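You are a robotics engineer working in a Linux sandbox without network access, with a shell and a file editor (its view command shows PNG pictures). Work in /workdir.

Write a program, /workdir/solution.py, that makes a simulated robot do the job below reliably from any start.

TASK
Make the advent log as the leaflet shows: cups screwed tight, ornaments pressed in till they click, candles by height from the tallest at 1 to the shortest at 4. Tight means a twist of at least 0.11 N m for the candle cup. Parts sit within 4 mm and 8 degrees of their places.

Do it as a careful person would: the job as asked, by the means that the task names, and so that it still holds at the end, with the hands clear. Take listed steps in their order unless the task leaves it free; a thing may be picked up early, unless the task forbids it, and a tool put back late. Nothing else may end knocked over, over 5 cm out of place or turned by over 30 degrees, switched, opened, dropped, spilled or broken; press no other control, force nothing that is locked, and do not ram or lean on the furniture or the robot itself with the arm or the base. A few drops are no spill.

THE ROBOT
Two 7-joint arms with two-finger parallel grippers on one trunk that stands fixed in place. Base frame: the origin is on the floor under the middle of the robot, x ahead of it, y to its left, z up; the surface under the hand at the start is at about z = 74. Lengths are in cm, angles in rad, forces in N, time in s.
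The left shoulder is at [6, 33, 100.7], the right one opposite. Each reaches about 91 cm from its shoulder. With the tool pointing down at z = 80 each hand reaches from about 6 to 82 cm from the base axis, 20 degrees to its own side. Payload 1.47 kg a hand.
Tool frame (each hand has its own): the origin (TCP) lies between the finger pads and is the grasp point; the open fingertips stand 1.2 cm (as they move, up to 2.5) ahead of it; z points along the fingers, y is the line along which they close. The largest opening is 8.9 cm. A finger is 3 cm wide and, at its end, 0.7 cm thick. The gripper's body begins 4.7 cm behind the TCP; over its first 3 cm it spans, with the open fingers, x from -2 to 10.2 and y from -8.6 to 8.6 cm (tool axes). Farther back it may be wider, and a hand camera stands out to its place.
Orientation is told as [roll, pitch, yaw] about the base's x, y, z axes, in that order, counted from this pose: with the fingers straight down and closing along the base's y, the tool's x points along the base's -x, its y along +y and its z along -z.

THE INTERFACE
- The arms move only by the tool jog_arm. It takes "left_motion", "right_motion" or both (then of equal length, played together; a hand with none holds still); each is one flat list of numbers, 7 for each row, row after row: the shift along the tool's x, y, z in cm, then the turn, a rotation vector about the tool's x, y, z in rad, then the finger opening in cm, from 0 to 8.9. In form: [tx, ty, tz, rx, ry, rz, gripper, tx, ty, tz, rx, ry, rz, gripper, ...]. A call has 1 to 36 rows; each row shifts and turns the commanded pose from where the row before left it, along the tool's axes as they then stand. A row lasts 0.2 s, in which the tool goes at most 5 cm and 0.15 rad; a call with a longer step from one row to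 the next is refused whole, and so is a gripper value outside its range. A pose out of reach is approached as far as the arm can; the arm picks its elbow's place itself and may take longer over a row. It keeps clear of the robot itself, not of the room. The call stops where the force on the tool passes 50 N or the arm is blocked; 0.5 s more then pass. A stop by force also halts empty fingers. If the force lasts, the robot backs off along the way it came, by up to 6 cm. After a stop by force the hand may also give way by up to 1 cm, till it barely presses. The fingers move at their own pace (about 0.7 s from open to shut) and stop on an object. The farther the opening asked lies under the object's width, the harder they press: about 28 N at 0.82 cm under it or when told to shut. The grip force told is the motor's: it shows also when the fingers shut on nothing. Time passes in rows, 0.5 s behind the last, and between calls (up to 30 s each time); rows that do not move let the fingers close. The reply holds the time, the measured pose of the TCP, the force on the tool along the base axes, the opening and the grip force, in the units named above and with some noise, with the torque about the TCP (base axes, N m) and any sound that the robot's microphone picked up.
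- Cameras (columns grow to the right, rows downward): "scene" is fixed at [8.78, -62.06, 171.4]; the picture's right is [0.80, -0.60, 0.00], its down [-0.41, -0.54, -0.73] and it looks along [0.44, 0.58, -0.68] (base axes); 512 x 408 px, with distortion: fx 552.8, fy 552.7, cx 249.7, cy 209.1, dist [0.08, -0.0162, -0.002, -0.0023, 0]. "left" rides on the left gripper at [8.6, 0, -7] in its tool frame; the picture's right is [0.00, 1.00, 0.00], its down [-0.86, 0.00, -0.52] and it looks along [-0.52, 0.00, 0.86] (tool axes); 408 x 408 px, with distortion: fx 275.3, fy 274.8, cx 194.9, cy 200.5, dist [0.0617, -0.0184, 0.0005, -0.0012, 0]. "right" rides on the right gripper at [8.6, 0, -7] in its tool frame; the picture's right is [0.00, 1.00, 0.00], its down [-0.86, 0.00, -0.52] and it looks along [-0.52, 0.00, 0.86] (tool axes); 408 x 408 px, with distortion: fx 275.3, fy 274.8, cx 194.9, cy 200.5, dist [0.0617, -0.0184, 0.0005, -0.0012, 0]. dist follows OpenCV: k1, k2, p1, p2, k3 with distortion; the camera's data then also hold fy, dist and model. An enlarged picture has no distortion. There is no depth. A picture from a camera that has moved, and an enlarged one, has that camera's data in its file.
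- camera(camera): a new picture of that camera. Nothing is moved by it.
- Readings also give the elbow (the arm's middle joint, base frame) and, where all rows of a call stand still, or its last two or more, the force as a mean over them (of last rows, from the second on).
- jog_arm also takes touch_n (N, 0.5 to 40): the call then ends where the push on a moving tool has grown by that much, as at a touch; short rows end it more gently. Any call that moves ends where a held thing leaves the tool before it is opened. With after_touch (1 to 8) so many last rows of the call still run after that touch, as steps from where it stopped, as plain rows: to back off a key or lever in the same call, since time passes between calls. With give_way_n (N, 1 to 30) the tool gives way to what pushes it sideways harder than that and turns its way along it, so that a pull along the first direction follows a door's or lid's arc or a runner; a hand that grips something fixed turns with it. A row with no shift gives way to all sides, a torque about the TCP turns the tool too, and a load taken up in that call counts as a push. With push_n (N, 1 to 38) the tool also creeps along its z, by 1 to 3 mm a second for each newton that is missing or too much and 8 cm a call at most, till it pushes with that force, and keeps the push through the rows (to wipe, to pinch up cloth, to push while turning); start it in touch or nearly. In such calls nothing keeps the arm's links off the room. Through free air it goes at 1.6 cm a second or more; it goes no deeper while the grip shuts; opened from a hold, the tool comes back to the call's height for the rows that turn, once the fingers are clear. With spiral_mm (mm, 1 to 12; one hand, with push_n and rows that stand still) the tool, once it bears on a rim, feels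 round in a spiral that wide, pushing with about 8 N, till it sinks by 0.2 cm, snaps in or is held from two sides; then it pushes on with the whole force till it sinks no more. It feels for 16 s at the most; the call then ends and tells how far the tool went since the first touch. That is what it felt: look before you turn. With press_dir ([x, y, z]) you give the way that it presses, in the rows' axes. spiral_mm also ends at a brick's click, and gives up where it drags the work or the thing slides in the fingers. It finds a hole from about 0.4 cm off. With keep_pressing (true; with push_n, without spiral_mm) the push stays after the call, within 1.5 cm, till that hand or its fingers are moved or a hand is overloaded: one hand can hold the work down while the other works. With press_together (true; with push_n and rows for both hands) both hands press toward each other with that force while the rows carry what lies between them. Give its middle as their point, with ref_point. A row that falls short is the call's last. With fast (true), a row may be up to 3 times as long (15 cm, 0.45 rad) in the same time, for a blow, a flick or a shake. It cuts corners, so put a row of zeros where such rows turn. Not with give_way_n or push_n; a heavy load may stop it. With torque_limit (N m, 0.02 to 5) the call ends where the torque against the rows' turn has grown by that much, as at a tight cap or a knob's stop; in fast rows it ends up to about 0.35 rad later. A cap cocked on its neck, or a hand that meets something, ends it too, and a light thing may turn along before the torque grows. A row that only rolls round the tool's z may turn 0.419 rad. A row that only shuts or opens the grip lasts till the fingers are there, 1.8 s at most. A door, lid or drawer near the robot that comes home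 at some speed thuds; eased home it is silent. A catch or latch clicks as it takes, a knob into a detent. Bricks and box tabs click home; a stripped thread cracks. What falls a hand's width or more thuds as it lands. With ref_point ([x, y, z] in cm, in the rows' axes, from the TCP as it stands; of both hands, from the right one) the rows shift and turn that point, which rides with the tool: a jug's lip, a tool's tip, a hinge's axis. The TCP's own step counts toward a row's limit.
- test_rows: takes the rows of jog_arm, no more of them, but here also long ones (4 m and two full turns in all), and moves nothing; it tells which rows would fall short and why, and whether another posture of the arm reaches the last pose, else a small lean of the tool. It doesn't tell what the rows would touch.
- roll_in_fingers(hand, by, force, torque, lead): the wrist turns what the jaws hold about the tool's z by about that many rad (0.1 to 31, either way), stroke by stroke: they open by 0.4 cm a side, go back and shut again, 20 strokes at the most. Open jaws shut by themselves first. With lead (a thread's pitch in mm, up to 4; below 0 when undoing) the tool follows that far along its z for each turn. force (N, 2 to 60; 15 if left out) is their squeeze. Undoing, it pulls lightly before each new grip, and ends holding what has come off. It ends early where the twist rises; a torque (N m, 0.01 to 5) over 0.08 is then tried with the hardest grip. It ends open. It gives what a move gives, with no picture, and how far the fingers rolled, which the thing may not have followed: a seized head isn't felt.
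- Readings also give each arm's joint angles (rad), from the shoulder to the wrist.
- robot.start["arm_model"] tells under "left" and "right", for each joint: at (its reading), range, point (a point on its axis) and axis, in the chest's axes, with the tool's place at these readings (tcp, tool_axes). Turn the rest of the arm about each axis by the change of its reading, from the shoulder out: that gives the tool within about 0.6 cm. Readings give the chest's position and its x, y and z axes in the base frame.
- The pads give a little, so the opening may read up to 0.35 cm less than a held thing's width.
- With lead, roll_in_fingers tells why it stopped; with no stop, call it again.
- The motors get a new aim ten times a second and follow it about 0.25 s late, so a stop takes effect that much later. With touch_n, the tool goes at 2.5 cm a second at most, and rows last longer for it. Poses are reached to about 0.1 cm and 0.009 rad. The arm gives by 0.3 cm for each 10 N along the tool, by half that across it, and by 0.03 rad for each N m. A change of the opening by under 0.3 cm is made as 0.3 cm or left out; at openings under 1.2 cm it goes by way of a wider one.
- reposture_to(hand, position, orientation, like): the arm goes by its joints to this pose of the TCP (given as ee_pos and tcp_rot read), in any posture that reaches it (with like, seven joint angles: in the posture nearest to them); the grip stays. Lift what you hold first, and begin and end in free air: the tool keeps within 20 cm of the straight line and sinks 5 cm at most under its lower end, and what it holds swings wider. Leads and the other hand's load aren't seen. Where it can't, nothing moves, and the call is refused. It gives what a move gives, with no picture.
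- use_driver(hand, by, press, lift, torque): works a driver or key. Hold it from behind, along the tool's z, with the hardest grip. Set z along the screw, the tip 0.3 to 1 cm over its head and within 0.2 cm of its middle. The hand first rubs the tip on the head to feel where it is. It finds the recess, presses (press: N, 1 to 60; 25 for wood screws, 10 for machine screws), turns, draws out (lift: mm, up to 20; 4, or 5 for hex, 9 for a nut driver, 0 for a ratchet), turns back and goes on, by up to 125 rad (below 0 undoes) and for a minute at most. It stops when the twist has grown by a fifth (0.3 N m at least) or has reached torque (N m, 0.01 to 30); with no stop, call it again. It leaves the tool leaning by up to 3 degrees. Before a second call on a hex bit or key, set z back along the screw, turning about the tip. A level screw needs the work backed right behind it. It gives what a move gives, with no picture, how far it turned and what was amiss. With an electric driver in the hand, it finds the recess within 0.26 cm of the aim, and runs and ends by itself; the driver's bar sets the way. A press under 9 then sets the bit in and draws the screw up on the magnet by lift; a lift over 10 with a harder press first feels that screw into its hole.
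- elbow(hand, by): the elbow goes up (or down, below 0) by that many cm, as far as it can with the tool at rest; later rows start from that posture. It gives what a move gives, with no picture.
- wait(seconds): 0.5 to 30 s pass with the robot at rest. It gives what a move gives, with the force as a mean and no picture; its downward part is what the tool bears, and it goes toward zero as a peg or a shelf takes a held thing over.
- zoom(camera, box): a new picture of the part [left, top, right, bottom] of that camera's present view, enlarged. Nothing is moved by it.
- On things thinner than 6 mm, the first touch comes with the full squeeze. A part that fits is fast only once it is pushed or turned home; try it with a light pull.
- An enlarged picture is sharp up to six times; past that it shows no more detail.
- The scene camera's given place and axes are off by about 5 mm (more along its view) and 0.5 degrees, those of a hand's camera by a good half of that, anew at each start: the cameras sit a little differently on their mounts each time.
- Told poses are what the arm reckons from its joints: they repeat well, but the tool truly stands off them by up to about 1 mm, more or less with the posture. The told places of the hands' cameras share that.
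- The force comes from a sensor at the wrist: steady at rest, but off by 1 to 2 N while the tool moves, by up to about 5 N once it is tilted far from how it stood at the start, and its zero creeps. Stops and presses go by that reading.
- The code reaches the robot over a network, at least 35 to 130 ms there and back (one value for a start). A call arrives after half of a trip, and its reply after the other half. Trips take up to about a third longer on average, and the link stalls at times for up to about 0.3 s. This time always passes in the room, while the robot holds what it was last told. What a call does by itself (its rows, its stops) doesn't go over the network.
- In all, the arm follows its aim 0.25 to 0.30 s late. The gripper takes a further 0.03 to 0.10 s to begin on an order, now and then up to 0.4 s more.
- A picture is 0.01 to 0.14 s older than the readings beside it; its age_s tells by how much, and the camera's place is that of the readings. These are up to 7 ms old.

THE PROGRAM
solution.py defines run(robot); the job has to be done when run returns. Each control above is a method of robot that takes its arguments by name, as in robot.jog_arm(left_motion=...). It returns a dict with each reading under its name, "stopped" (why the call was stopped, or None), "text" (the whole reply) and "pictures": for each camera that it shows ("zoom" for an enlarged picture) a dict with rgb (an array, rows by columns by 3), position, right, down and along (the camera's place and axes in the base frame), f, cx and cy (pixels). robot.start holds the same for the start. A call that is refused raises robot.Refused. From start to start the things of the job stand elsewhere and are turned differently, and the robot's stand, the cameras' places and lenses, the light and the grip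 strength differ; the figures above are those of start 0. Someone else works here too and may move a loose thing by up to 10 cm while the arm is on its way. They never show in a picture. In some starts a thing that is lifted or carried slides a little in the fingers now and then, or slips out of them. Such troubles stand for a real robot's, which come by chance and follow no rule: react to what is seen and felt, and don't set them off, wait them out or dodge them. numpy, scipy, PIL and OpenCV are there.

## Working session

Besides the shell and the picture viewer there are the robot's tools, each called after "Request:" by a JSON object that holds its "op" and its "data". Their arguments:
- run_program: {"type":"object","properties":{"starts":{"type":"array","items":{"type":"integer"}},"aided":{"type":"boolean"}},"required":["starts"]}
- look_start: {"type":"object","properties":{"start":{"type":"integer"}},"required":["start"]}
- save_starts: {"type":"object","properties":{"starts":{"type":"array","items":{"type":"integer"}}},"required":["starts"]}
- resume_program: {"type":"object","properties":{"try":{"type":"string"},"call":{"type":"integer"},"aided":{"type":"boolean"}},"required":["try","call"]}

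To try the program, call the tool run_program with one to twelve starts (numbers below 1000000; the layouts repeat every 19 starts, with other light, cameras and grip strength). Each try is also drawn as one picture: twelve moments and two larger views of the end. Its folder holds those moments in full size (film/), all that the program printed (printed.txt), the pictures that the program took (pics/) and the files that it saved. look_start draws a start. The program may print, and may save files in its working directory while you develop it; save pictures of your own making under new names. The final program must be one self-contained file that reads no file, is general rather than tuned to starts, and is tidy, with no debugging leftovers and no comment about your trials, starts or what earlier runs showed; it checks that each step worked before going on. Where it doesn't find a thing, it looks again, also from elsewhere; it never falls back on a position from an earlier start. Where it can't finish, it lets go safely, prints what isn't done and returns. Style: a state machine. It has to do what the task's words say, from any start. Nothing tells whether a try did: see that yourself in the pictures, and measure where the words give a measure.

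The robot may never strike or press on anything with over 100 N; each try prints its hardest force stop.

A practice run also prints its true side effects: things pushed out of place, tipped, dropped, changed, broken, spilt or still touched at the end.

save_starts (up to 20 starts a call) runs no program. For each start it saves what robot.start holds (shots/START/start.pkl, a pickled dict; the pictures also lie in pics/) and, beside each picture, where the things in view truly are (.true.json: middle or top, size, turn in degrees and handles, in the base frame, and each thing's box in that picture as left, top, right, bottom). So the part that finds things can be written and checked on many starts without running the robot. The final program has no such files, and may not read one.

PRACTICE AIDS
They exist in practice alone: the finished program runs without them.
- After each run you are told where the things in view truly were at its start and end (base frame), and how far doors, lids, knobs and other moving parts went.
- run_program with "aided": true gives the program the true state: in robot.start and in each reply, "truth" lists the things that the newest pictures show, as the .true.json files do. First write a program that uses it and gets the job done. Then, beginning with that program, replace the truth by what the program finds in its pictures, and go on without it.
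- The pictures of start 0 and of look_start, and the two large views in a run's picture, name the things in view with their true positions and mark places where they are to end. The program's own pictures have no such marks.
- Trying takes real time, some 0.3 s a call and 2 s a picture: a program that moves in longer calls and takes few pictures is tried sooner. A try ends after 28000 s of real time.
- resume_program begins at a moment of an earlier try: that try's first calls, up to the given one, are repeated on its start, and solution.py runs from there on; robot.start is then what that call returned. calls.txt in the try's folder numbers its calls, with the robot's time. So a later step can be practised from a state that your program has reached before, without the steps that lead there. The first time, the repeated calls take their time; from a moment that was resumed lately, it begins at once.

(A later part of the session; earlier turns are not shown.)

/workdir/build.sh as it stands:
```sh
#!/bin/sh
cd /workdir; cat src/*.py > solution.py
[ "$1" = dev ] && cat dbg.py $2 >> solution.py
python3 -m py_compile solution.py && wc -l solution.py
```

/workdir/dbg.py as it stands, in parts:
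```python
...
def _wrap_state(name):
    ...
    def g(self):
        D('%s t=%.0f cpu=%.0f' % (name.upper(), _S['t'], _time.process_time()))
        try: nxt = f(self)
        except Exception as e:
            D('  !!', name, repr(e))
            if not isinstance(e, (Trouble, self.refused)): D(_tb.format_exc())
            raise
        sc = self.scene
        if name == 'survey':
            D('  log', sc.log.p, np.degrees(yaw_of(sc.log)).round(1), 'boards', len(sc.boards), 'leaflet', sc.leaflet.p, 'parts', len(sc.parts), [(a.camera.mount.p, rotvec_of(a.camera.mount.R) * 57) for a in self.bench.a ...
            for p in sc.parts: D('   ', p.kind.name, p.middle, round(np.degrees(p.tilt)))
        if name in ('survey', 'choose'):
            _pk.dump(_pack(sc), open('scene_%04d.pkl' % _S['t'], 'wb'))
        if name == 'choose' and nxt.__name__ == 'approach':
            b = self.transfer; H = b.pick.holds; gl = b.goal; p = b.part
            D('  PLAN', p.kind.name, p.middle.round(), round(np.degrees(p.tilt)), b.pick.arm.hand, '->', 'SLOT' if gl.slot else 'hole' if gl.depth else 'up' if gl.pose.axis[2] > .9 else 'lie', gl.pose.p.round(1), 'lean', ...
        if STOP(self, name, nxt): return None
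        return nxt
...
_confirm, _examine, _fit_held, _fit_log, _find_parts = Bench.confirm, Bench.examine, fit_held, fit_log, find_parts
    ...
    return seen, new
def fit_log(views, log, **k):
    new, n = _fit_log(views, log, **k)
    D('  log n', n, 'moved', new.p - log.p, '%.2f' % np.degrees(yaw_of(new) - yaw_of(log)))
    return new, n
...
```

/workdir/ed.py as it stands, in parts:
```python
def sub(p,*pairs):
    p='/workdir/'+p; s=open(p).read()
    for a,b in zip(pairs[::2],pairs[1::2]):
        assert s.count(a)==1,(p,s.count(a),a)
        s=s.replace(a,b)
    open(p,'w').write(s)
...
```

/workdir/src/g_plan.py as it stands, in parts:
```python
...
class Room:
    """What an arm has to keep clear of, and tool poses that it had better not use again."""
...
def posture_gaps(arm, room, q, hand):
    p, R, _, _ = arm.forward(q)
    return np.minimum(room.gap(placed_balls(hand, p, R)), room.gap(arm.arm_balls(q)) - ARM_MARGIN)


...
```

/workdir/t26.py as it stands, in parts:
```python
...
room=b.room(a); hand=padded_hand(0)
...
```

```bash
cd /workdir && cat src/i_job.py
```

```text
# ---------------------------------------------------------------- the job

TIGHT = 0.135
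HARDEST_PUSH = 38.0
MOST_TROUBLES, MOST_ROUNDS = 16, 90


class Job:
    """The state machine. Each state is a method that does one step, checks it and gives the next state."""

    def __init__(self, robot):
        self.refused = robot.Refused
        self.bench = Bench(robot)
        self.scene = self.bench.scene
        self.troubles = self.rounds = self.surveys = 0
        self.misses = 0         # how often the part in hand has failed to go in
        self.arm = None         # the arm at work
        self.slot = None        # the slot being fastened
        self.stuck = []         # parts that cannot be taken where they lie
        self.transfer = None    # the move under way
        self.tool = None        # where the tool goes next
        self.way_out = None     # while the fingers are among things: where they are free again
        self.taken_at = None    # where the tool took the part that it holds
        self.held = None        # that part's pose in the tool's frame

    def run(self):
        state = self.survey
        while state:
            try:
                state = state()
            except (Trouble, self.refused) as trouble:
                print(f'{state.__name__}: {trouble}')
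                self.troubles += 1
                state = self.recover if self.troubles < MOST_TROUBLES else self.give_up

    # ---- finding out what to do

    def survey(self):
        bench, scene = self.bench, self.scene
        aims = np.array(SURVEY_AIMS) + SURVEY_SHIFTS[self.surveys % len(SURVEY_SHIFTS)]
        self.surveys += 1
        wholes, views = bench.look_round(*aims[0])
        close = bench.locate_log(views)
        scene.boards, scene.leaflet = find_furniture(wholes, scene.log)
        require(scene.leaflet, 'the leaflet is not to be seen')
        placed = [slot for slot in scene.slots if slot.part]
        scene.parts = [slot.part for slot in placed]
        for slot in placed:
            if not (slot.fast or bench.confirm(slot.part, close)):
                scene.parts.remove(slot.part)
                slot.part = None
        scene.parts += find_parts(views + close, scene, scene.missing, scene.parts)
        for aim in aims[1:]:
            if scene.missing:
                views += bench.look_round(*aim)[1]
                scene.parts += find_parts(views + close, scene, scene.missing, scene.parts)
        for part in scene.loose_parts:
            scene.take_in(part)
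        return self.choose

    def choose(self):
        scene = self.scene
        slots = [slot for slot in scene.slots if not slot.done]
        if not slots:
            return self.inspect
        self.rounds += 1
        if self.rounds > MOST_ROUNDS:
            return self.give_up
        slots = [slot for slot in slots if slot.kind.family == slots[0].kind.family]
        for self.slot in slots:
            if self.slot.part:
                return self.screw if self.slot.kind is CUP else self.press
        parts = [part for part in scene.loose_parts if any(part.kind is slot.kind for slot in slots)]
        require(parts, f'no {slots[0].kind.name} is to be seen')
        for part in parts:
            if part.tilt > 0.1 and not part.views:
                self.bench.examine(part)
        parts.sort(key=lambda part: (part.tilt < 0.1, part.kind.length))
        planners = [Planner(scene, self.bench.rooms(part), part) for part in parts]
        for level, planner in itertools.product(range(4), planners):
            self.transfer = planner.best(level)
            if self.transfer:
                return self.approach
        self.stuck = parts
        return self.nudge

    # ---- moving a part

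    def approach(self):
        part, pick, take = self.transfer.part, self.transfer.pick, self.transfer.take
        self.go(pick.arm, pick.before(take), pick.opening[take])
        pose = self.look_again(part, f'the {part.kind.name} is not where it was')
        shift = (pose(UP * part.kind.body) - part.middle) * [1, 1, 0]
        self.tool, part.pose = pick.tool(take).shifted(shift), pose
        return self.grasp if np.linalg.norm(shift) < 0.5 else self.choose

    def grasp(self):
        arm, part, holds = self.arm, self.transfer.part, self.transfer.pick.holds
        self.reach_in(self.tool)
        arm.grip(0)
        require(abs(arm.width - holds.width[self.transfer.take[0]]) < 0.45, f'the {part.kind.name} was not caught well')
        self.taken_at, self.held, self.misses = arm.pose, arm.pose.inverse() @ part.frame, 0
        self.scene.parts.remove(part)
        self.way_out = None
        came_free = arm.shift(UP * lift_of(part.kind), step=0.5, touch_n=12)
        require(arm.holding, f'the {part.kind.name} has slipped out')
        require(came_free, f'the {part.kind.name} did not come free')
        return self.carry

    def carry(self):
        transfer = self.transfer
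        self.bench.travel(self.arm, transfer.place.above(transfer.put), part_balls(transfer.part.kind, self.held))
        require(self.arm.holding, f'the {transfer.part.kind.name} has slipped out')
        self.tool = transfer.place.tool(transfer.put)
        return self.align if transfer.goal.pose.axis[2] > 0.99 else self.lower

    def align(self):
        """Measures how the part sits in the fingers, and aims it at its goal."""
        arm, goal, kind = self.arm, self.transfer.goal, self.transfer.part.kind
        on_log = self.scene.log.inverse() @ goal.pose
        pose = self.bench.measure_held(arm, Part(kind, arm.pose @ self.held))
        self.held, goal.pose = arm.pose.inverse() @ pose, self.scene.log @ on_log if goal.depth else goal.pose
        twist = np.cross(pose.axis, UP)
        if kind is STAR and goal.slot:
            twist += UP * ((yaw_of(goal.pose) - yaw_of(pose) + np.pi / 2) % np.pi - np.pi / 2)
        self.tool = arm.pose.turned(twist, pose.p).shifted(goal.pose.p - pose.p)
        require(line_posture(arm, self.bench.room(arm), arm.q, self.tool, padded_hand(arm.width)) is not None,
                f'the {kind.name} sits too badly in the fingers')
        return self.lower

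    def lower(self):
        """Sets the part down. Where it meets the rim of its hole, stud or cup, it is tried a little to each side."""
        arm, goal, kind, clicks = self.arm, self.transfer.goal, self.transfer.part.kind, self.arm.clicks
        sides = (0.2 + 0.12 * self.misses) * turn(np.outer(SPINS[2 * self.misses % 4::4], UP))[:, :, 0]
        for side in [np.zeros(3), *sides]:
            tool = self.tool.shifted(side)
            arm.move(tool.shifted(UP * (goal.depth + 0.5)), step=1.0)
            down = self.ease_in(tool) if goal.depth else self.set_down(tool)
            require(arm.holding, f'the {kind.name} has slipped out')
            if down:
                if goal.slot:
                    goal.slot.fast = arm.clicks > clicks
                return self.release
            arm.shift(UP * (tool.p[2] + goal.depth + 0.5 - arm.aim.p[2]), step=0.5)
        self.misses += 1
        require(self.misses < 3, f'the {kind.name} does not go down')
        arm.shift(UP * (lift_of(kind) - goal.depth - 0.5), step=1.0)
        return self.align if goal.depth else self.lower

    def release(self):
        arm, transfer, part = self.arm, self.transfer, self.transfer.part
        part.pose, part.views = self.scene.resting(part.kind, arm.pose @ self.held, transfer.goal.depth), []
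        if transfer.goal.slot and transfer.goal.slot.fast:
            part.pose = part.pose.shifted(UP * (part.kind.loose - PEG_LENGTH))
            transfer.goal.slot.part = part
        self.scene.parts.append(part)
        self.way_out = arm.aim.shifted(-BACK_OFF * arm.aim.axis)
        self.let_go(transfer.place.opening[transfer.put])
        if part.tilt < 0.1:
            part.pose = self.look_again(part, f'the {part.kind.name} did not stay where it was put')
            self.scene.take_in(part)
        self.transfer = None
        return self.choose

    def nudge(self):
        """Pushes a part that cannot be taken to where there is more room."""
        nudge = next(filter(None, (best_nudge(self.bench.rooms(part), part) for part in self.stuck)), None)
        require(nudge, f'no way to take the {self.stuck[0].kind.name}')
        self.go(nudge.arm, nudge.q, 0)
        self.reach_in(nudge.tool)
        self.arm.shift(nudge.stroke, step=0.3, touch_n=5)
        self.arm.shift(-0.1 * nudge.stroke)
        self.way_out = self.arm.aim.shifted(UP * ABOVE)
        self.let_go(0)
        self.troubles += 1
        return self.survey

    # ---- fastening

    def screw(self):
        """Turns the cup down its stud in long strokes, and tightens it with a short one."""
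        cup, opening = self.slot.part, 4.0
        point = self.scene.seat(self.slot).p + UP * (CUP_RIM - 1.3)
        options = [(strain[run].mean() - len(run) / 6, arm, poses[run[0]], q[run[0]], 0.1 * (len(run) - 1))
                   for arm, room in self.bench.rooms(cup).items()
                   for poses, q, strain in from_above(arm, room, point, opening, (0, 5, 10, 15, 20))
                   if len(run := longest_run(np.isfinite(strain))) > 8]
        require(options, f'no room to turn {self.slot.name}')
        _, arm, first, q, stroke = min(options, key=lambda option: option[0])
        first = first.shifted(self.come_over(arm, q, opening))
        self.reach_in(first)
        turned, seated = 0.0, False
        while not self.slot.fast:
            require(turned < 1.6 * 2 * np.pi * THREAD_LENGTH / THREAD_LEAD, f'{self.slot.name} does not get tight')
            arm.move(first)
            slack = arm.torque[2]
            arm.grip(0)
            require(abs(arm.width - 2.9) < 0.3, f'{self.slot.name} was not caught well')
            seated = seated or not arm.twist(stroke, lead=THREAD_LEAD, torque_limit=0.06)
            if seated and clockwise(first, arm.pose) < stroke - 0.6:
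                missing = TIGHT + 0.02 - np.clip(slack - arm.torque[2], 0, 0.1)
                seated = not arm.twist(0.6, step=0.04, torque_limit=float(missing))
                arm.rest(3)
                self.slot.fast = slack - arm.torque[2] > TIGHT
            turned += max(clockwise(first, arm.pose), 0.5)
            arm.grip(opening)
            if not self.slot.fast:
                arm.twist(-clockwise(first, arm.aim))
        cup.pose = self.scene.seat(self.slot)
        self.way_out = arm.aim.shifted(-ABOVE * arm.aim.axis)
        self.let_go(opening)
        return self.choose

    def press(self):
        """Pushes on the ornament with shut fingers till it clicks, holding them plumb against the arm's give."""
        part = self.slot.part
        top = self.scene.seat(self.slot).p + UP * part.kind.length
        options = [(strain[k] + 0.3 * np.abs(q[k] - arm.q).max() + (arm is not self.arm), arm, poses[k], q[k])
                   for arm, room in self.bench.rooms(part).items()
                   for poses, q, strain in from_above(arm, room, top, 0, (0, 4, 8, 13, 17))
                   for k in np.flatnonzero(np.isfinite(strain))]
        require(options, f'no room to press the {self.slot.name}')
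        _, arm, pose, q = min(options, key=lambda option: option[0])
        self.come_over(arm, q, 0)
        self.way_out = pose.shifted(-ABOVE * pose.axis)
        arm.move(pose.shifted(UP * (PEG_LENGTH - part.kind.loose + 0.8)))
        slack, clicks, drift = arm.force, arm.clicks, np.zeros(3)
        arm.move(pose.shifted(-0.2 * UP), step=0.15, touch_n=3)
        for _ in range(18):
            off, push = pose.p - arm.pose.p, (arm.force - slack)[2]
            if arm.clicks > clicks or push > HARDEST_PUSH or np.linalg.norm(off) > 0.8:
                break
            drift += 0.4 * off * [1, 1, 0]
            if not arm.shift(drift + 0.6 * off * [1, 1, 0] - 0.25 * UP):
                break
        self.slot.full_pushes += push > 0.8 * HARDEST_PUSH and abs(off[2]) < 0.2
        self.slot.fast = arm.clicks > clicks or self.slot.full_pushes > 1
        arm.move(pose.shifted(UP * 0.3), step=0.5)
        self.let_go(0)
        require(self.slot.fast, f'the {self.slot.name} did not click')
        part.pose = part.pose.shifted(UP * (top[2] - part.kind.length - part.pose.p[2]))
        return self.choose

    # ---- the end, and what to do when a step fails

    def inspect(self):
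        """A last look at the log from four sides."""
        bench, scene = self.bench, self.scene
        views = bench.look_at_log(scene.log.p + UP * 5)
        log, sightings = fit_log(views, scene.log, 0.6)
        require(sightings >= 3, 'the log is not where it was')
        scene.move_log(log)
        for slot in scene.slots:
            pose = bench.confirm(slot.part, views)
            require(slot.fast or pose and scene.fits(slot, pose), f'the {slot.name} is not in its place')
        for arm in bench.arms:
            bench.park(arm)
        return self.finish

    def recover(self):
        """Puts back what is held and draws the hand away, for a new look at everything."""
        arm = self.arm
        if self.held and arm.holding:
            pick, take = self.transfer.pick, self.transfer.take
            arm.shift(UP * lift_of(pick.kind), touch_n=12)
            try:
                self.bench.travel(arm, pick.above(take), part_balls(pick.kind, self.held))
                arm.move(self.taken_at.shifted(UP * 1.8), step=0.5, touch_n=4)
                self.ease_in(self.taken_at)
            except Trouble as trouble:
                print(f'recover: {trouble}')
                arm.shift(UP * (TABLE + 2 - arm.aim.p[2]), step=0.4, touch_n=4)
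            self.way_out = arm.aim.shifted(-BACK_OFF * arm.aim.axis)
        if self.way_out:
            self.let_go(arm.width + 0.8 if arm.holding else arm.opening)
        if self.transfer:
            self.bench.shunned += [self.transfer.pick.tool(self.transfer.take),
                                   self.transfer.place.tool(self.transfer.put)]
        self.held = self.transfer = None
        return self.survey

    def give_up(self):
        try:
            self.recover()
            for arm in self.bench.arms:
                self.bench.park(arm)
        except (Trouble, self.refused) as trouble:
            print(f'give_up: {trouble}')
        return self.finish

    def finish(self):
        left = [slot.name for slot in self.scene.slots if not slot.done]
        print('Not done: ' + ', '.join(left) if left else 'The advent log is made.')
        return None

    # ---- what several states do alike

    def go(self, arm, q, opening):
        self.arm = arm
        self.bench.free(arm)
        arm.grip(opening)
        self.bench.travel(arm, q)

    def come_over(self, arm, q, opening):
        """Goes to the part that is to be fastened; gives how far off its seat it is seen."""
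        otherwise = f'the {self.slot.name} is not in its place'
        self.go(arm, q, opening)
        off = (self.look_again(self.slot.part, otherwise).p - self.scene.seat(self.slot).p) * [1, 1, 0]
        require(np.linalg.norm(off) < 0.85, otherwise)
        return off

    def look_again(self, part, otherwise):
        pose = self.bench.confirm(part, [self.bench.close_up(self.arm, part.middle, part.kind.length + 5)])
        require(pose, otherwise)
        return pose

    def reach_in(self, tool):
        arm, self.way_out = self.arm, self.arm.aim
        untouched = arm.move(tool, step=0.5, touch_n=6)
        require(np.linalg.norm(arm.pose.p - tool.p) < 0.35, 'the fingers did not get to their place')
        if not untouched:
            arm.shift(-0.15 * tool.axis)

    def set_down(self, tool):
        self.arm.move(tool.shifted(-0.4 * UP), step=0.15, touch_n=3)
        return self.arm.pose.p[2] - tool.p[2] < 1.5

    def ease_in(self, tool):
        """Lowers what is held to that pose, giving way sideways, and pushes the harder the farther it has sunk."""
        arm, clicks = self.arm, self.arm.clicks
        arm.rest(3)
        slack = arm.force
        arm.move(tool, step=0.15, touch_n=2.5)
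        touched = arm.pose.p[2]
        for _ in range(25):
            load, sunk = arm.force - slack, touched - arm.pose.p[2]
            if arm.pose.p[2] - tool.p[2] < 0.06 or load[2] > min(7.5 + 10 * sunk, 12) or arm.clicks > clicks:
                break
            if not arm.shift(0.04 * load * [1, 1, 0] - 0.12 * UP):
                break
        down = arm.pose.p[2] - tool.p[2] < 0.25 or arm.clicks > clicks
        if (arm.force - slack)[2] > 2:
            arm.move(arm.pose)
        return down

    def let_go(self, opening):
        self.arm.grip(opening)
        self.arm.move(self.way_out, step=1.0)
        self.way_out = self.held = None


def clockwise(first, pose):
    """How far the tool has turned from its first pose, seen from above."""
    return (yaw_of(first) - yaw_of(pose) + 0.3) % (2 * np.pi) - 0.3


def run(robot):
    Job(robot).run()
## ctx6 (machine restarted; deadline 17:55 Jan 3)
TODO list of ctx5 written. sv.py runs/016_start* = real-survey dataset test (all OK). Run 017 (aided 0,4,10,11,6,18): start 0 completed. lg.sh output is LONG - always grep/head.
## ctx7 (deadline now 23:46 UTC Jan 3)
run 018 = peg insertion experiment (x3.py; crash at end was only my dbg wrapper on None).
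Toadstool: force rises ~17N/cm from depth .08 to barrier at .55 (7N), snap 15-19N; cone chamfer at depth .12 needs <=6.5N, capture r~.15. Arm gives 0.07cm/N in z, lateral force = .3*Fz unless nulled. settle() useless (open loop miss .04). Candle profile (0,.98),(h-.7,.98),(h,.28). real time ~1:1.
```

```bash
cd /workdir && cat dev.py dlib.py sv.py t26.py t13.py; cat lg.sh; cat ed.py
```

```text
import sys,glob,pickle,time
exec(''.join(open(f).read() for f in sorted(glob.glob(__import__('os').environ.get('SRC','/workdir/src')+'/*.py'))))
from ds import load,truth,mont
DEBUG=0
np.set_printoptions(precision=3,suppress=True,linewidth=170)
def dataset(i):
    V=load(i); cams={h:Camera() for h in HANDS}
    for h in HANDS: cams[h].balance([v['rgb'] for v in V if v['hand']==h and v['tag']==('wide',0)])
    out=[]
    for v in V:
        balls=np.zeros((0,4))
        if 'hand_balls' in globals():
            b=hand_balls(v['w']); T=tool_pose(v['pos'],v['rot']); balls=np.c_[T(b[:,:3]),b[:,3]]
        w=View(v,cams[v['hand']],balls); w.tag=v['tag']; w.hand=v['hand']; w.raw=v; out.append(w)
    return out,cams,truth(V)
def setup(i):
    W,cams,T=dataset(i); sc=Scene()
    log=find_log([w for w in W if w.tag[0]=='log'])[0]
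    sc.log,n=fit_log([w for w in W if w.tag[0] in('log','tile')],log,0.3)
    sc.boards,sc.leaflet=find_furniture([w for w in W if w.tag[0]=='wide'],sc.log)
    return W,cams,T,sc
def tname(k): return {'cup':'candle cup','cone':'frosted cone','toadstool':'wooden toadstool','star':'star pick'}.get(k.name,k.name)
def compare(p,T):
    c=p.pose(UP*p.kind.length/2)
    t=min((t for t in T if t['name']==tname(p.kind)),key=lambda t:np.linalg.norm(c-t['centre']))
    return c-t['centre'],np.degrees(p.tilt)-t['tilt'],t
def draw(view,parts,scale=1):
    im=cv2.resize(view.rgb[...,::-1],None,fx=scale,fy=scale)
    for p in parts:
        if view.shows(p.middle,3):
            for col,P,n in outline(view,visible_pieces(p.kind,p.pose,None)):
                for u in (view.project(P)+.5)*scale-.5: cv2.circle(im,(int(round(u[0]*16)),int(round(u[1]*16))),14,(0,255,0),-1,cv2.LINE_AA,4)
    return im
def scene_of(i):
    l,b,f,P=pickle.load(open('/workdir/v/scenes.pkl','rb'))[i]; K={k.name:k for k in KIT}
    return Scene(Pose(*l),[Pose(*x) for x in b],Pose(*f),[Part(K[n],Pose(p,R)) for n,p,R in P])
class FakeRobot:
    Refused=KeyError
    def __init__(s,i): s.start=pickle.load(open('/workdir/shots/%d/start.pkl'%i,'rb'))
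from dev import *
import json,os
K={k.name:k for k in KIT}
def unpack(t):
    l,b,fl,P=t
    return Scene(Pose(*l),[Pose(*x) for x in b],Pose(*fl),[Part(K[n],Pose(p,R)) for n,p,R in P])
def load_scene(f): return unpack(pickle.load(open(f,'rb')))
def dload(run,start,n):
    D_='runs/%03d_start%d/'%(run,start); d=pickle.load(open(D_+'d%03d.pkl'%n,'rb')); V=[]
    for v in d['views']:
        if len(v)>5: pic=dict(v[5]); pic['rgb']=cv2.imdecode(pic['rgb'],1)
        else:
            Z=[int(l.split()[0]) for l in open(D_+'calls.txt') if 'zoom' in l]; F=sorted(glob.glob(D_+'pics/*_zoom.png'),key=lambda f:int(os.path.basename(f).split('_')[0]))
            f=F[Z.index(v[0])][:-4] if v[0] in Z and Z.index(v[0])<len(F) else ''
            if not os.path.exists(f+'.png'): return None
            pic=json.load(open(f+'.json')); pic['rgb']=cv2.imread(f+'.png')[...,::-1]
        V.append(View(pic,Camera(v[1],Pose(v[2],v[3])),v[4].astype(float)))
    sc=unpack(d['scene']); k=K[d['kind']]; poses=[q and Pose(*q) for q in d['poses']]
    return k,poses,V,sc,d['truth']
def bench_at(start,sc):
    b=Bench(FakeRobot(start)); b.scene=sc
    for a in b.arms: a.q=a.home; a.pose=a.aim=a.tool_at(a.q)
    return b
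from dlib import *
import re
def mkview(v):
    pic=dict(v[5]); pic['rgb']=cv2.imdecode(pic['rgb'],1)
    return View(pic,Camera(v[1],Pose(v[2],v[3])),v[4].astype(float))
def truth_of(start):
    T={}
    for f in glob.glob('shots/%d/pics/*.true.json'%(start%19)):
        d=json.load(open(f))
        for t in (d if isinstance(d,list) else d.get('things',d.get('truth'))): T[(t['name'],round(t['centre'][0]),round(t['centre'][1]))]=t
    for t in truth(load(start%19)): T[(t['name'],round(t['centre'][0]),round(t['centre'][1]))]=t
    return list(T.values())
def survey_of(d):
    s=pickle.load(open(sorted(glob.glob(d+'/survey_*.pkl'))[0],'rb')); sc=unpack(s['scene']); sc.parts=[]
    return [mkview(v) for v in s['views']],sc,s
if __name__=='__main__':
  for d in sys.argv[1:]:
    start=int(d.split('start')[1].strip('/')); V,sc,s=survey_of(d); T=truth_of(start); t0=time.time()
    P=find_parts(V,sc,KIT)
    print(d,len(P),'boards',len(sc.boards),'%.1f s'%(time.time()-t0))
    for p in P:
        e,a,t=compare(p,T)
        if abs(e).max()>.25 or abs(a)>6: print('   ',p.kind.name,t['centre'],t['tilt'],e,round(a))
from dlib import *
sc=load_scene(sorted(glob.glob('runs/017_start18/scene_*'))[-1]); b=bench_at(18,sc)
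a=b.arms[0]; T=tool_pose([43.08,-6.14,81.7],np.radians([-1,82,-135]))
q,ok=a.inverse(T.p[None],T.R[None],np.array([1.15,0.9,-0.01,1.59,-1.2,1.69,2.53])); q=q[0]; print(q,ok,a.limits.T)
room=b.room(a); hand=padded_hand(0)
print('gap',posture_gaps(a,room,q[None],hand), room.gap(a.arm_balls(q[None])), Room(room.solids).gap(a.arm_balls(q[None])), Room([]).gap(a.arm_balls(q[None])))
for h in (3,6,10,15,22):
    r=raised(a,q,h); print(h,r, None if r is None else (posture_gaps(a,room,r[None],hand),posture_gaps(a,Room(room.solids),r[None],hand)))
t=time.time(); print(find_way(a,room,q,a.home,hand),time.time()-t)
print(find_way(a,Room(room.solids),q,a.home,hand))
from dev import *
for i in map(int,sys.argv[1:]):
    sc=scene_of(i); rb=FakeRobot(i); arms=[Arm(rb,h) for h in HANDS]; t0=time.time()
    print('layout',i,sc.log.p[:2])
    for fam in ('cup','cone','toadstool','star','candle'):
        for step in range(12):
            todo=[p for p in sc.parts if p.kind.family==fam and not any(s.part is p for s in sc.slots)]
            if not todo: break
            PL=[Planner(sc,{a:Room(sc.solids(p)) for a in arms},p) for p in sorted(todo,key=lambda p:-p.tilt)]
            best=next((t for level in range(4) for pl in PL if (t:=pl.best(level))),None)
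            if not best:
                for pl in PL: print('   NONE',fam,pl.part.middle.round(),round(np.degrees(pl.part.tilt)),[(k.arm.hand,np.unique(np.degrees(k.holds.lean[np.isfinite(k.cost).any(1)]).round()).tolist()) for k in pl.start])
                for p in todo: sc.parts.remove(p)
                break
            p=best.part; H=best.pick.holds; g=best.goal
            if len(sys.argv)==2 or p.tilt>.1 or H.lean[best.take[0]]>.3 or best.cost>6 or not g.slot: print('  ',p.kind.name,p.middle.round(),round(np.degrees(p.tilt)),best.pick.arm.hand,'->','SLOT' if g.slot else 'hole' if g.depth else 'up' if g.pose.axis[2]>.9 else 'lie',g.pose.p[:2].round(),'lean',round(np.degrees(H.lean[best.take[0]])),'w',H.width[best.take[0]],'cost %.1f = %.1f %.1f %.1f'%(best.cost,H.cost[best.take],best.pick.cost[best.take],best.place.cost[best.put]))
            p.pose=left_at(best).pose
            if g.slot: g.slot.part=p; p.pose=sc.seat(g.slot)
    print('   %.1f s'%(time.time()-t0))
#!/bin/sh
# lg.sh run start : compact log
grep -v "^      #" /workdir/runs/$1_start$2/dbg.txt | grep -v "^    [a-z]" | grep -v "^\(CHOOSE\|APPROACH\|GRASP\|CARRY\|ALIGN\|LOWER\|RELEASE\) t=" | cut -c1-${3:-190}
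def sub(p,*pairs):
    p='/workdir/'+p; s=open(p).read()
    for a,b in zip(pairs[::2],pairs[1::2]):
        assert s.count(a)==1,(p,s.count(a),a)
        s=s.replace(a,b)
    open(p,'w').write(s)
def cut(p,start,end,new):
    p='/workdir/'+p; s=open(p).read(); assert s.count(start)==1,(p,s.count(start),start); i=s.index(start); j=s.index(end,i) if end else len(s)
    open(p,'w').write(s[:i]+new+s[j:])
```

```bash
cd /workdir && python3 - <<'E'
from ed import *
sub('dbg.py',"def fit_log(views, log, **k):\n    new, n = _fit_log(views, log, **k)","def fit_log(views, log, *a, **k):\n    new, n = _fit_log(views, log, *a, **k)",
 "if name == 'choose' and nxt.__name__ == 'approach':","if name == 'choose' and nxt and nxt.__name__ == 'approach':")
sub('dev.py',"log,0.3)","log,play=0.3)")
sub('t26.py',"None if r is None else (posture_gaps(a,room,r[None],hand),posture_gaps(a,Room(room.solids),r[None],hand))","len(r) and (posture_gaps(a,room,r,hand),posture_gaps(a,Room(room.solids),r,hand))")
E
./build.sh dev; python3 t26.py; (python3 sv.py runs/016_start* > /tmp/sv.txt 2>&1 &) ; python3 t13.py $(seq 0 18) > /tmp/t13.txt 2>&1; cat /tmp/sv.txt; cat /tmp/t13.txt | cut -c1-150 | grep -v "SLOT.*cost [0-7]\." | head -120
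```

```text
2251 solution.py
[ 1.26   1.002 -0.01   1.426 -1.099  1.764  2.505] [ True] [[-3.054 -2.025 -3.054 -0.052 -3.054 -1.658 -3.054]
 [ 3.054  2.059  3.054  3.159  3.054  3.107  3.054]]
gap [2.08] [4.] [4.] [4.]
3 [[ 1.262  0.933 -0.01   1.461 -1.105  1.78   2.475]] (array([3.], dtype=float32), array([3.], dtype=float32))
6 [[ 1.264  0.868 -0.01   1.488 -1.111  1.799  2.44 ]] (array([3.], dtype=float32), array([3.], dtype=float32))
10 [[ 1.267  0.788 -0.01   1.51  -1.122  1.826  2.388]] (array([3.], dtype=float32), array([3.], dtype=float32))
15 [[ 1.271  0.7   -0.01   1.518 -1.14   1.863  2.314]] (array([1.906], dtype=float32), array([3.], dtype=float32))
22 [[ 1.278  0.6   -0.01   1.492 -1.175  1.919  2.195]] (array([-1.148], dtype=float32), array([3.], dtype=float32))
[[ 1.262  0.933 -0.01   1.461 -1.105  1.78   2.475]
 [-0.123 -0.964  0.     2.654  0.209  1.088  2.606]] 0.06027579307556152
[[ 1.262  0.933 -0.01   1.461 -1.105  1.78   2.475]
 [-0.123 -0.964  0.     2.654  0.209  1.088  2.606]]
runs/016_start20 13 boards 2 8.4 s
runs/016_start21 13 boards 2 8.9 s
runs/016_start22 13 boards 2 8.5 s
runs/016_start23 13 boards 2 7.4 s
runs/016_start24 13 boards 2 7.9 s
runs/016_start25 13 boards 2 7.1 s
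runs/016_start26 13 boards 2 7.4 s
runs/016_start27 13 boards 2 7.8 s
runs/016_start28 13 boards 2 8.4 s
    cone [67.2, -8.3, 75.6] 75 [ 0.004  0.038 -0.284] -7
runs/016_start29 13 boards 2 8.1 s
layout 0 [66.118  6.504]
   25.2 s
layout 1 [59.832 -6.976]
   cup [ 71. -24.  76.] 83 right -> lie [ 38. -17.] lean 92 w 2.9 cost 4.0 = 3.5 0.0 0.3
   cone [ 53. -20.  75.] 107 right -> lie [ 37. -16.] lean 103 w 2.88 cost 3.5 = 3.1 0.1 0.3
   20.0 s
layout 2 [62.356  8.912]
   cup [ 75. -25.  75.] 84 right -> lie [ 38. -11.] lean 92 w 2.9 cost 3.9 = 3.5 0.0 0.2
   20.7 s
layout 3 [59.027 -5.796]
   cup [57. 30. 75.] 87 left -> up [40. 20.] lean 55 w 2.9 cost 5.6 = 3.4 0.4 1.6
   cup [ 68. -44.  76.] 77 right -> up [ 38. -14.] lean 63 w 2.9 cost 4.8 = 2.1 0.5 2.0
   toadstool [ 44. -25.  75.] 156 right -> lie [ 38. -18.] lean 130 w 3.28 cost 5.5 = 3.8 0.7 0.8
   35.1 s
layout 4 [62.336  3.142]
   cup [ 80. -29.  76.] 80 right -> lie [40. -7.] lean 92 w 2.9 cost 4.0 = 3.5 0.3 0.0
   cone [ 46. -20.  75.] 107 right -> SLOT [61. -4.] lean 45 w 2.88 cost 8.4 = 3.1 3.4 1.7
   toadstool [ 56. -34.  75.] 127 right -> lie [ 46. -22.] lean 115 w 3.28 cost 4.1 = 3.8 0.1 0.1
   18.6 s
layout 5 [60.098 -0.744]
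   cup [ 74. -21.  75.] 86 right -> lie [ 38. -11.] lean 92 w 2.9 cost 6.1 = 4.2 1.6 0.2
   cone [ 75. -34.  75.] 109 right -> lie [ 38. -18.] lean 103 w 2.88 cost 3.7 = 3.1 0.2 0.4
   cone [ 40. -20.  75.] 105 right -> hole [59. -8.] lean 55 w 2.88 cost 8.6 = 3.3 2.5 2.4
   27.4 s
layout 6 [63.996 -7.113]
   cone [ 83. -43.  75.] 108 right -> lie [ 44. -17.] lean 115 w 2.88 cost 5.7 = 3.8 1.8 0.0
   NONE cone [ 78. -30.  75.] 110 [('left', []), ('right', [])]
   18.0 s
layout 7 [52.834  8.224]
   cup [57. 45. 76.] 75 left -> lie [39. 25.] lean 75 w 2.9 cost 3.3 = 3.2 0.0 0.0
   cone [ 78. -22.  75.] 108 right -> lie [ 42. -26.] lean 115 w 2.88 cost 4.9 = 3.8 1.0 0.0
   cone [ 40. -24.  75.] 105 right -> SLOT [45. 10.] lean 69 w 2.88 cost 8.4 = 3.3 2.1 2.7
   27.9 s
layout 8 [59.506  2.622]
   cup [ 79. -19.  75.] 84 right -> lie [ 40. -23.] lean 103 w 2.9 cost 5.3 = 3.8 1.2 0.1
   toadstool [ 52. -19.  75.] 127 right -> lie [ 44. -18.] lean 115 w 3.28 cost 4.1 = 3.8 0.1 0.1
   21.3 s
layout 9 [65.253  4.997]
   cone [ 83. -23.  75.] 107 right -> lie [ 44. -17.] lean 115 w 2.88 cost 6.6 = 3.8 2.5 0.0
   cone [ 44. -20.  75.] 105 right -> SLOT [73.  5.] lean 45 w 2.88 cost 8.7 = 3.1 3.3 1.9
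   toadstool [ 54. -10.  76.] 99 right -> SLOT [65. -3.] lean 63 w 3.28 cost 8.3 = 3.9 2.0 2.2
   14.5 s
layout 10 [63.5    4.738]
   cup [ 78. -22.  75.] 86 right -> lie [ 43. -21.] lean 103 w 2.9 cost 4.2 = 3.5 0.2 0.3
   cone [ 59. -10.  75.] 108 right -> SLOT [63. 13.] lean 83 w 2.88 cost 10.7 = 3.6 0.6 6.2
   star [70. -5. 76.] 77 right -> lie [ 38. -24.] lean 75 w 0.55 cost 7.0 = 5.5 1.4 0.1
   21.2 s
layout 11 [59.379  5.104]
   cup [ 74. -28.  76.] 83 right -> lie [ 37. -20.] lean 83 w 2.9 cost 3.8 = 3.3 0.2 0.3
   cup [ 38. -20.  75.] 86 right -> up [ 38. -20.] lean 63 w 2.9 cost 6.2 = 3.2 0.6 2.1
   star [70. -8. 75.] 92 right -> SLOT [59.  5.] lean 92 w 4.87 cost 12.9 = 6.3 1.0 5.3
   30.4 s
layout 12 [62.959 -1.615]
   cone [ 64. -38.  75.] 109 right -> SLOT [55. -2.] lean 55 w 2.88 cost 10.4 = 3.3 4.4 2.5
   star [ 69. -15.  76.] 79 right -> lie [ 41. -25.] lean 92 w 0.79 cost 7.1 = 3.6 3.2 0.1
   23.0 s
layout 13 [64.842  3.843]
   cup [63. 40. 75.] 86 left -> lie [43. 19.] lean 75 w 2.9 cost 3.3 = 3.2 0.0 0.0
   star [ 86. -24.  75.] 93 right -> lie [ 48. -24.] lean 103 w 1.55 cost 8.8 = 6.5 1.2 0.9
   star [ 42. -18.  75.] 93 right -> SLOT [65.  4.] lean 75 w 4.87 cost 11.5 = 6.4 1.9 2.9
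   19.9 s
layout 14 [61.515  8.51 ]
   cup [ 75. -21.  76.] 82 right -> lie [ 37. -19.] lean 83 w 2.9 cost 4.8 = 3.6 0.9 0.2
   NONE cone [49. -8. 75.] 88 [('left', []), ('right', [])]
   16.4 s
layout 15 [61.292 -1.32 ]
   cup [ 74. -32.  75.] 84 right -> lie [ 37. -20.] lean 83 w 2.9 cost 4.0 = 3.3 0.4 0.3
   cup [ 38. -20.  75.] 86 right -> up [ 38. -20.] lean 69 w 2.9 cost 6.8 = 3.3 0.7 2.5
   cone [ 62. -37.  75.] 109 right -> SLOT [54. -0.] lean 75 w 2.88 cost 9.4 = 3.8 3.3 2.2
   star [ 74. -19.  75.] 93 right -> lie [ 38. -25.] lean 92 w 0.55 cost 10.0 = 5.9 2.5 1.7
   star [ 38. -17.  75.] 93 right -> SLOT [61. -1.] lean 75 w 4.87 cost 11.1 = 6.4 1.5 2.9
   27.9 s
layout 16 [59.858 -6.966]
   cup [54. 11. 76.] 83 left -> up [40. 22.] lean 63 w 2.9 cost 7.5 = 3.6 1.4 2.3
   cone [ 47. -30.  75.] 108 right -> SLOT [52. -7.] lean 63 w 2.88 cost 9.1 = 3.2 3.3 2.3
   star [ 49. -21.  75.] 92 left -> SLOT [60. -7.] lean 83 w 4.87 cost 12.4 = 6.1 2.3 3.5
   24.3 s
layout 17 [68.69  3.31]
   cup [ 80. -16.  75.] 90 right -> lie [ 40. -23.] lean 75 w 2.9 cost 7.3 = 3.9 3.1 0.1
   toadstool [ 52. -18.  75.] 157 right -> lie [ 44. -18.] lean 130 w 3.28 cost 5.5 = 3.8 0.8 0.8
   toadstool [ 62. -31.  76.] 102 right -> lie [ 46. -22.] lean 115 w 3.28 cost 5.5 = 3.8 1.4 0.1
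   15.7 s
layout 18 [57.08   0.294]
   cup [ 69. -39.  75.] 83 right -> up [ 40. -20.] lean 55 w 2.9 cost 5.1 = 3.0 0.3 1.6
   cone [ 72. -10.  75.] 107 right -> lie [ 38. -22.] lean 103 w 2.88 cost 3.6 = 3.1 0.0 0.3
   toadstool [ 74. -25.  75.] 176 right -> lie [ 40. -20.] lean 160 w 3.28 cost 6.0 = 4.5 1.3 0.1
   toadstool [ 40. -20.  75.] 176 right -> lie [ 42. -22.] lean 115 w 3.28 cost 6.8 = 4.5 1.9 0.2
   29.8 s
```

```bash
cd /workdir; ls runs/017_start11/survey_* runs/017_start6/survey_*; grep -n "^SURVEY\|!!\|  log \[" runs/017_start11/dbg.txt | cut -c1-160; echo; grep -n "^SURVEY\|!!\|  log \[" runs/017_start6/dbg.txt | cut -c1-160
```

```text
runs/017_start11/survey_0039.pkl
runs/017_start11/survey_0217.pkl
runs/017_start11/survey_0888.pkl
runs/017_start11/survey_0999.pkl
runs/017_start11/survey_1169.pkl
runs/017_start11/survey_1220.pkl
runs/017_start6/survey_0043.pkl
runs/017_start6/survey_0645.pkl
runs/017_start6/survey_0713.pkl
runs/017_start6/survey_0949.pkl
runs/017_start6/survey_1112.pkl
runs/017_start6/survey_1135.pkl
runs/017_start6/survey_1160.pkl
runs/017_start6/survey_1201.pkl
runs/017_start6/survey_1224.pkl
runs/017_start6/survey_1251.pkl
1:SURVEY t=0 cpu=0
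16:  log [59.41  5.15 78.5 ] -0.3 boards 2 leaflet [78.4   4.15 74.  ] parts 13 [(array([-0.39,  0.1 ,  0.17]), array([ 0.04, -0.1 ,  0.05])), (array([-0.14,  0
119:  !! grasp Trouble('the cup has slipped out')
121:SURVEY t=182 cpu=15
137:  log [59.37  5.18 78.5 ] -0.5 boards 2 leaflet [78.4   4.15 74.  ] parts 13 [(array([-0.39,  0.1 ,  0.17]), array([ 0.04, -0.1 ,  0.05])), (array([-0.14,  
613:  !! carry Trouble('the right arm was stopped on its way')
615:SURVEY t=851 cpu=43
632:  log [59.23  4.9  78.5 ] -2.3 boards 2 leaflet [78.4   4.15 74.  ] parts 13 [(array([-0.39,  0.1 ,  0.17]), array([ 0.04, -0.1 ,  0.05])), (array([-0.14,  
695:  !! align Trouble('the shortest candle sits too badly in the fingers')
703:SURVEY t=964 cpu=50
719:  log [59.22  4.91 78.5 ] -2.3 boards 2 leaflet [78.4   4.15 74.  ] parts 13 [(array([-0.39,  0.1 ,  0.17]), array([ 0.04, -0.1 ,  0.05])), (array([-0.14,  
794:  !! lower Trouble('the shortest candle does not go down')
802:SURVEY t=1134 cpu=57
817:  log [59.22  4.93 78.5 ] -2.4 boards 2 leaflet [78.55  4.3  74.  ] parts 13 [(array([-0.39,  0.1 ,  0.17]), array([ 0.04, -0.1 ,  0.05])), (array([-0.14,  
839:  !! choose Trouble('the tall candle is not where it was')
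841:SURVEY t=1187 cpu=61
855:  log [59.23  4.91 78.5 ] -2.3 boards 2 leaflet [78.4  4.3 74. ] parts 13 [(array([-0.39,  0.1 ,  0.17]), array([ 0.04, -0.1 ,  0.05])), (array([-0.14,  0.0
877:  !! choose Trouble('the tall candle is not where it was')

1:SURVEY t=0 cpu=0
16:  log [63.9  -7.16 78.5 ] 95.9 boards 2 leaflet [83.35 -7.1  74.  ] parts 13 [(array([0.04, 0.02, 0.26]), array([-0.65, -0.09, -0.18])), (array([ 0.29, -0.09
428:SURVEY t=607 cpu=24
445:  log [63.78 -7.34 78.5 ] 95.4 boards 2 leaflet [83.35 -7.1  74.  ] parts 13 [(array([0.04, 0.02, 0.26]), array([-0.65, -0.09, -0.18])), (array([ 0.29, -0.0
474:SURVEY t=676 cpu=31
490:  log [63.8  -7.32 78.5 ] 95.4 boards 2 leaflet [83.5  -6.95 74.  ] parts 13 [(array([0.04, 0.02, 0.26]), array([-0.65, -0.09, -0.18])), (array([ 0.29, -0.0
647:  !! press Trouble('the toadstool did not click')
649:SURVEY t=912 cpu=48
666:  log [63.79 -7.33 78.5 ] 95.4 boards 2 leaflet [83.35 -7.1  74.  ] parts 13 [(array([0.04, 0.02, 0.26]), array([-0.65, -0.09, -0.18])), (array([ 0.29, -0.0
753:  !! press Trouble('the toadstool is not in its place')
755:SURVEY t=1076 cpu=57
787:  log [63.8  -7.34 78.5 ] 95.5 boards 2 leaflet [83.35 -7.1  74.  ] parts 12 [(array([0.04, 0.02, 0.26]), array([-0.65, -0.09, -0.18])), (array([ 0.29, -0.0
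801:  !! choose Trouble('no toadstool is to be seen')
803:SURVEY t=1161 cpu=70
833:  log [63.79 -7.34 78.5 ] 95.5 boards 2 leaflet [83.35 -7.1  74.  ] parts 12 [(array([0.04, 0.02, 0.26]), array([-0.65, -0.09, -0.18])), (array([ 0.29, -0.0
847:  !! choose Trouble('no toadstool is to be seen')
```

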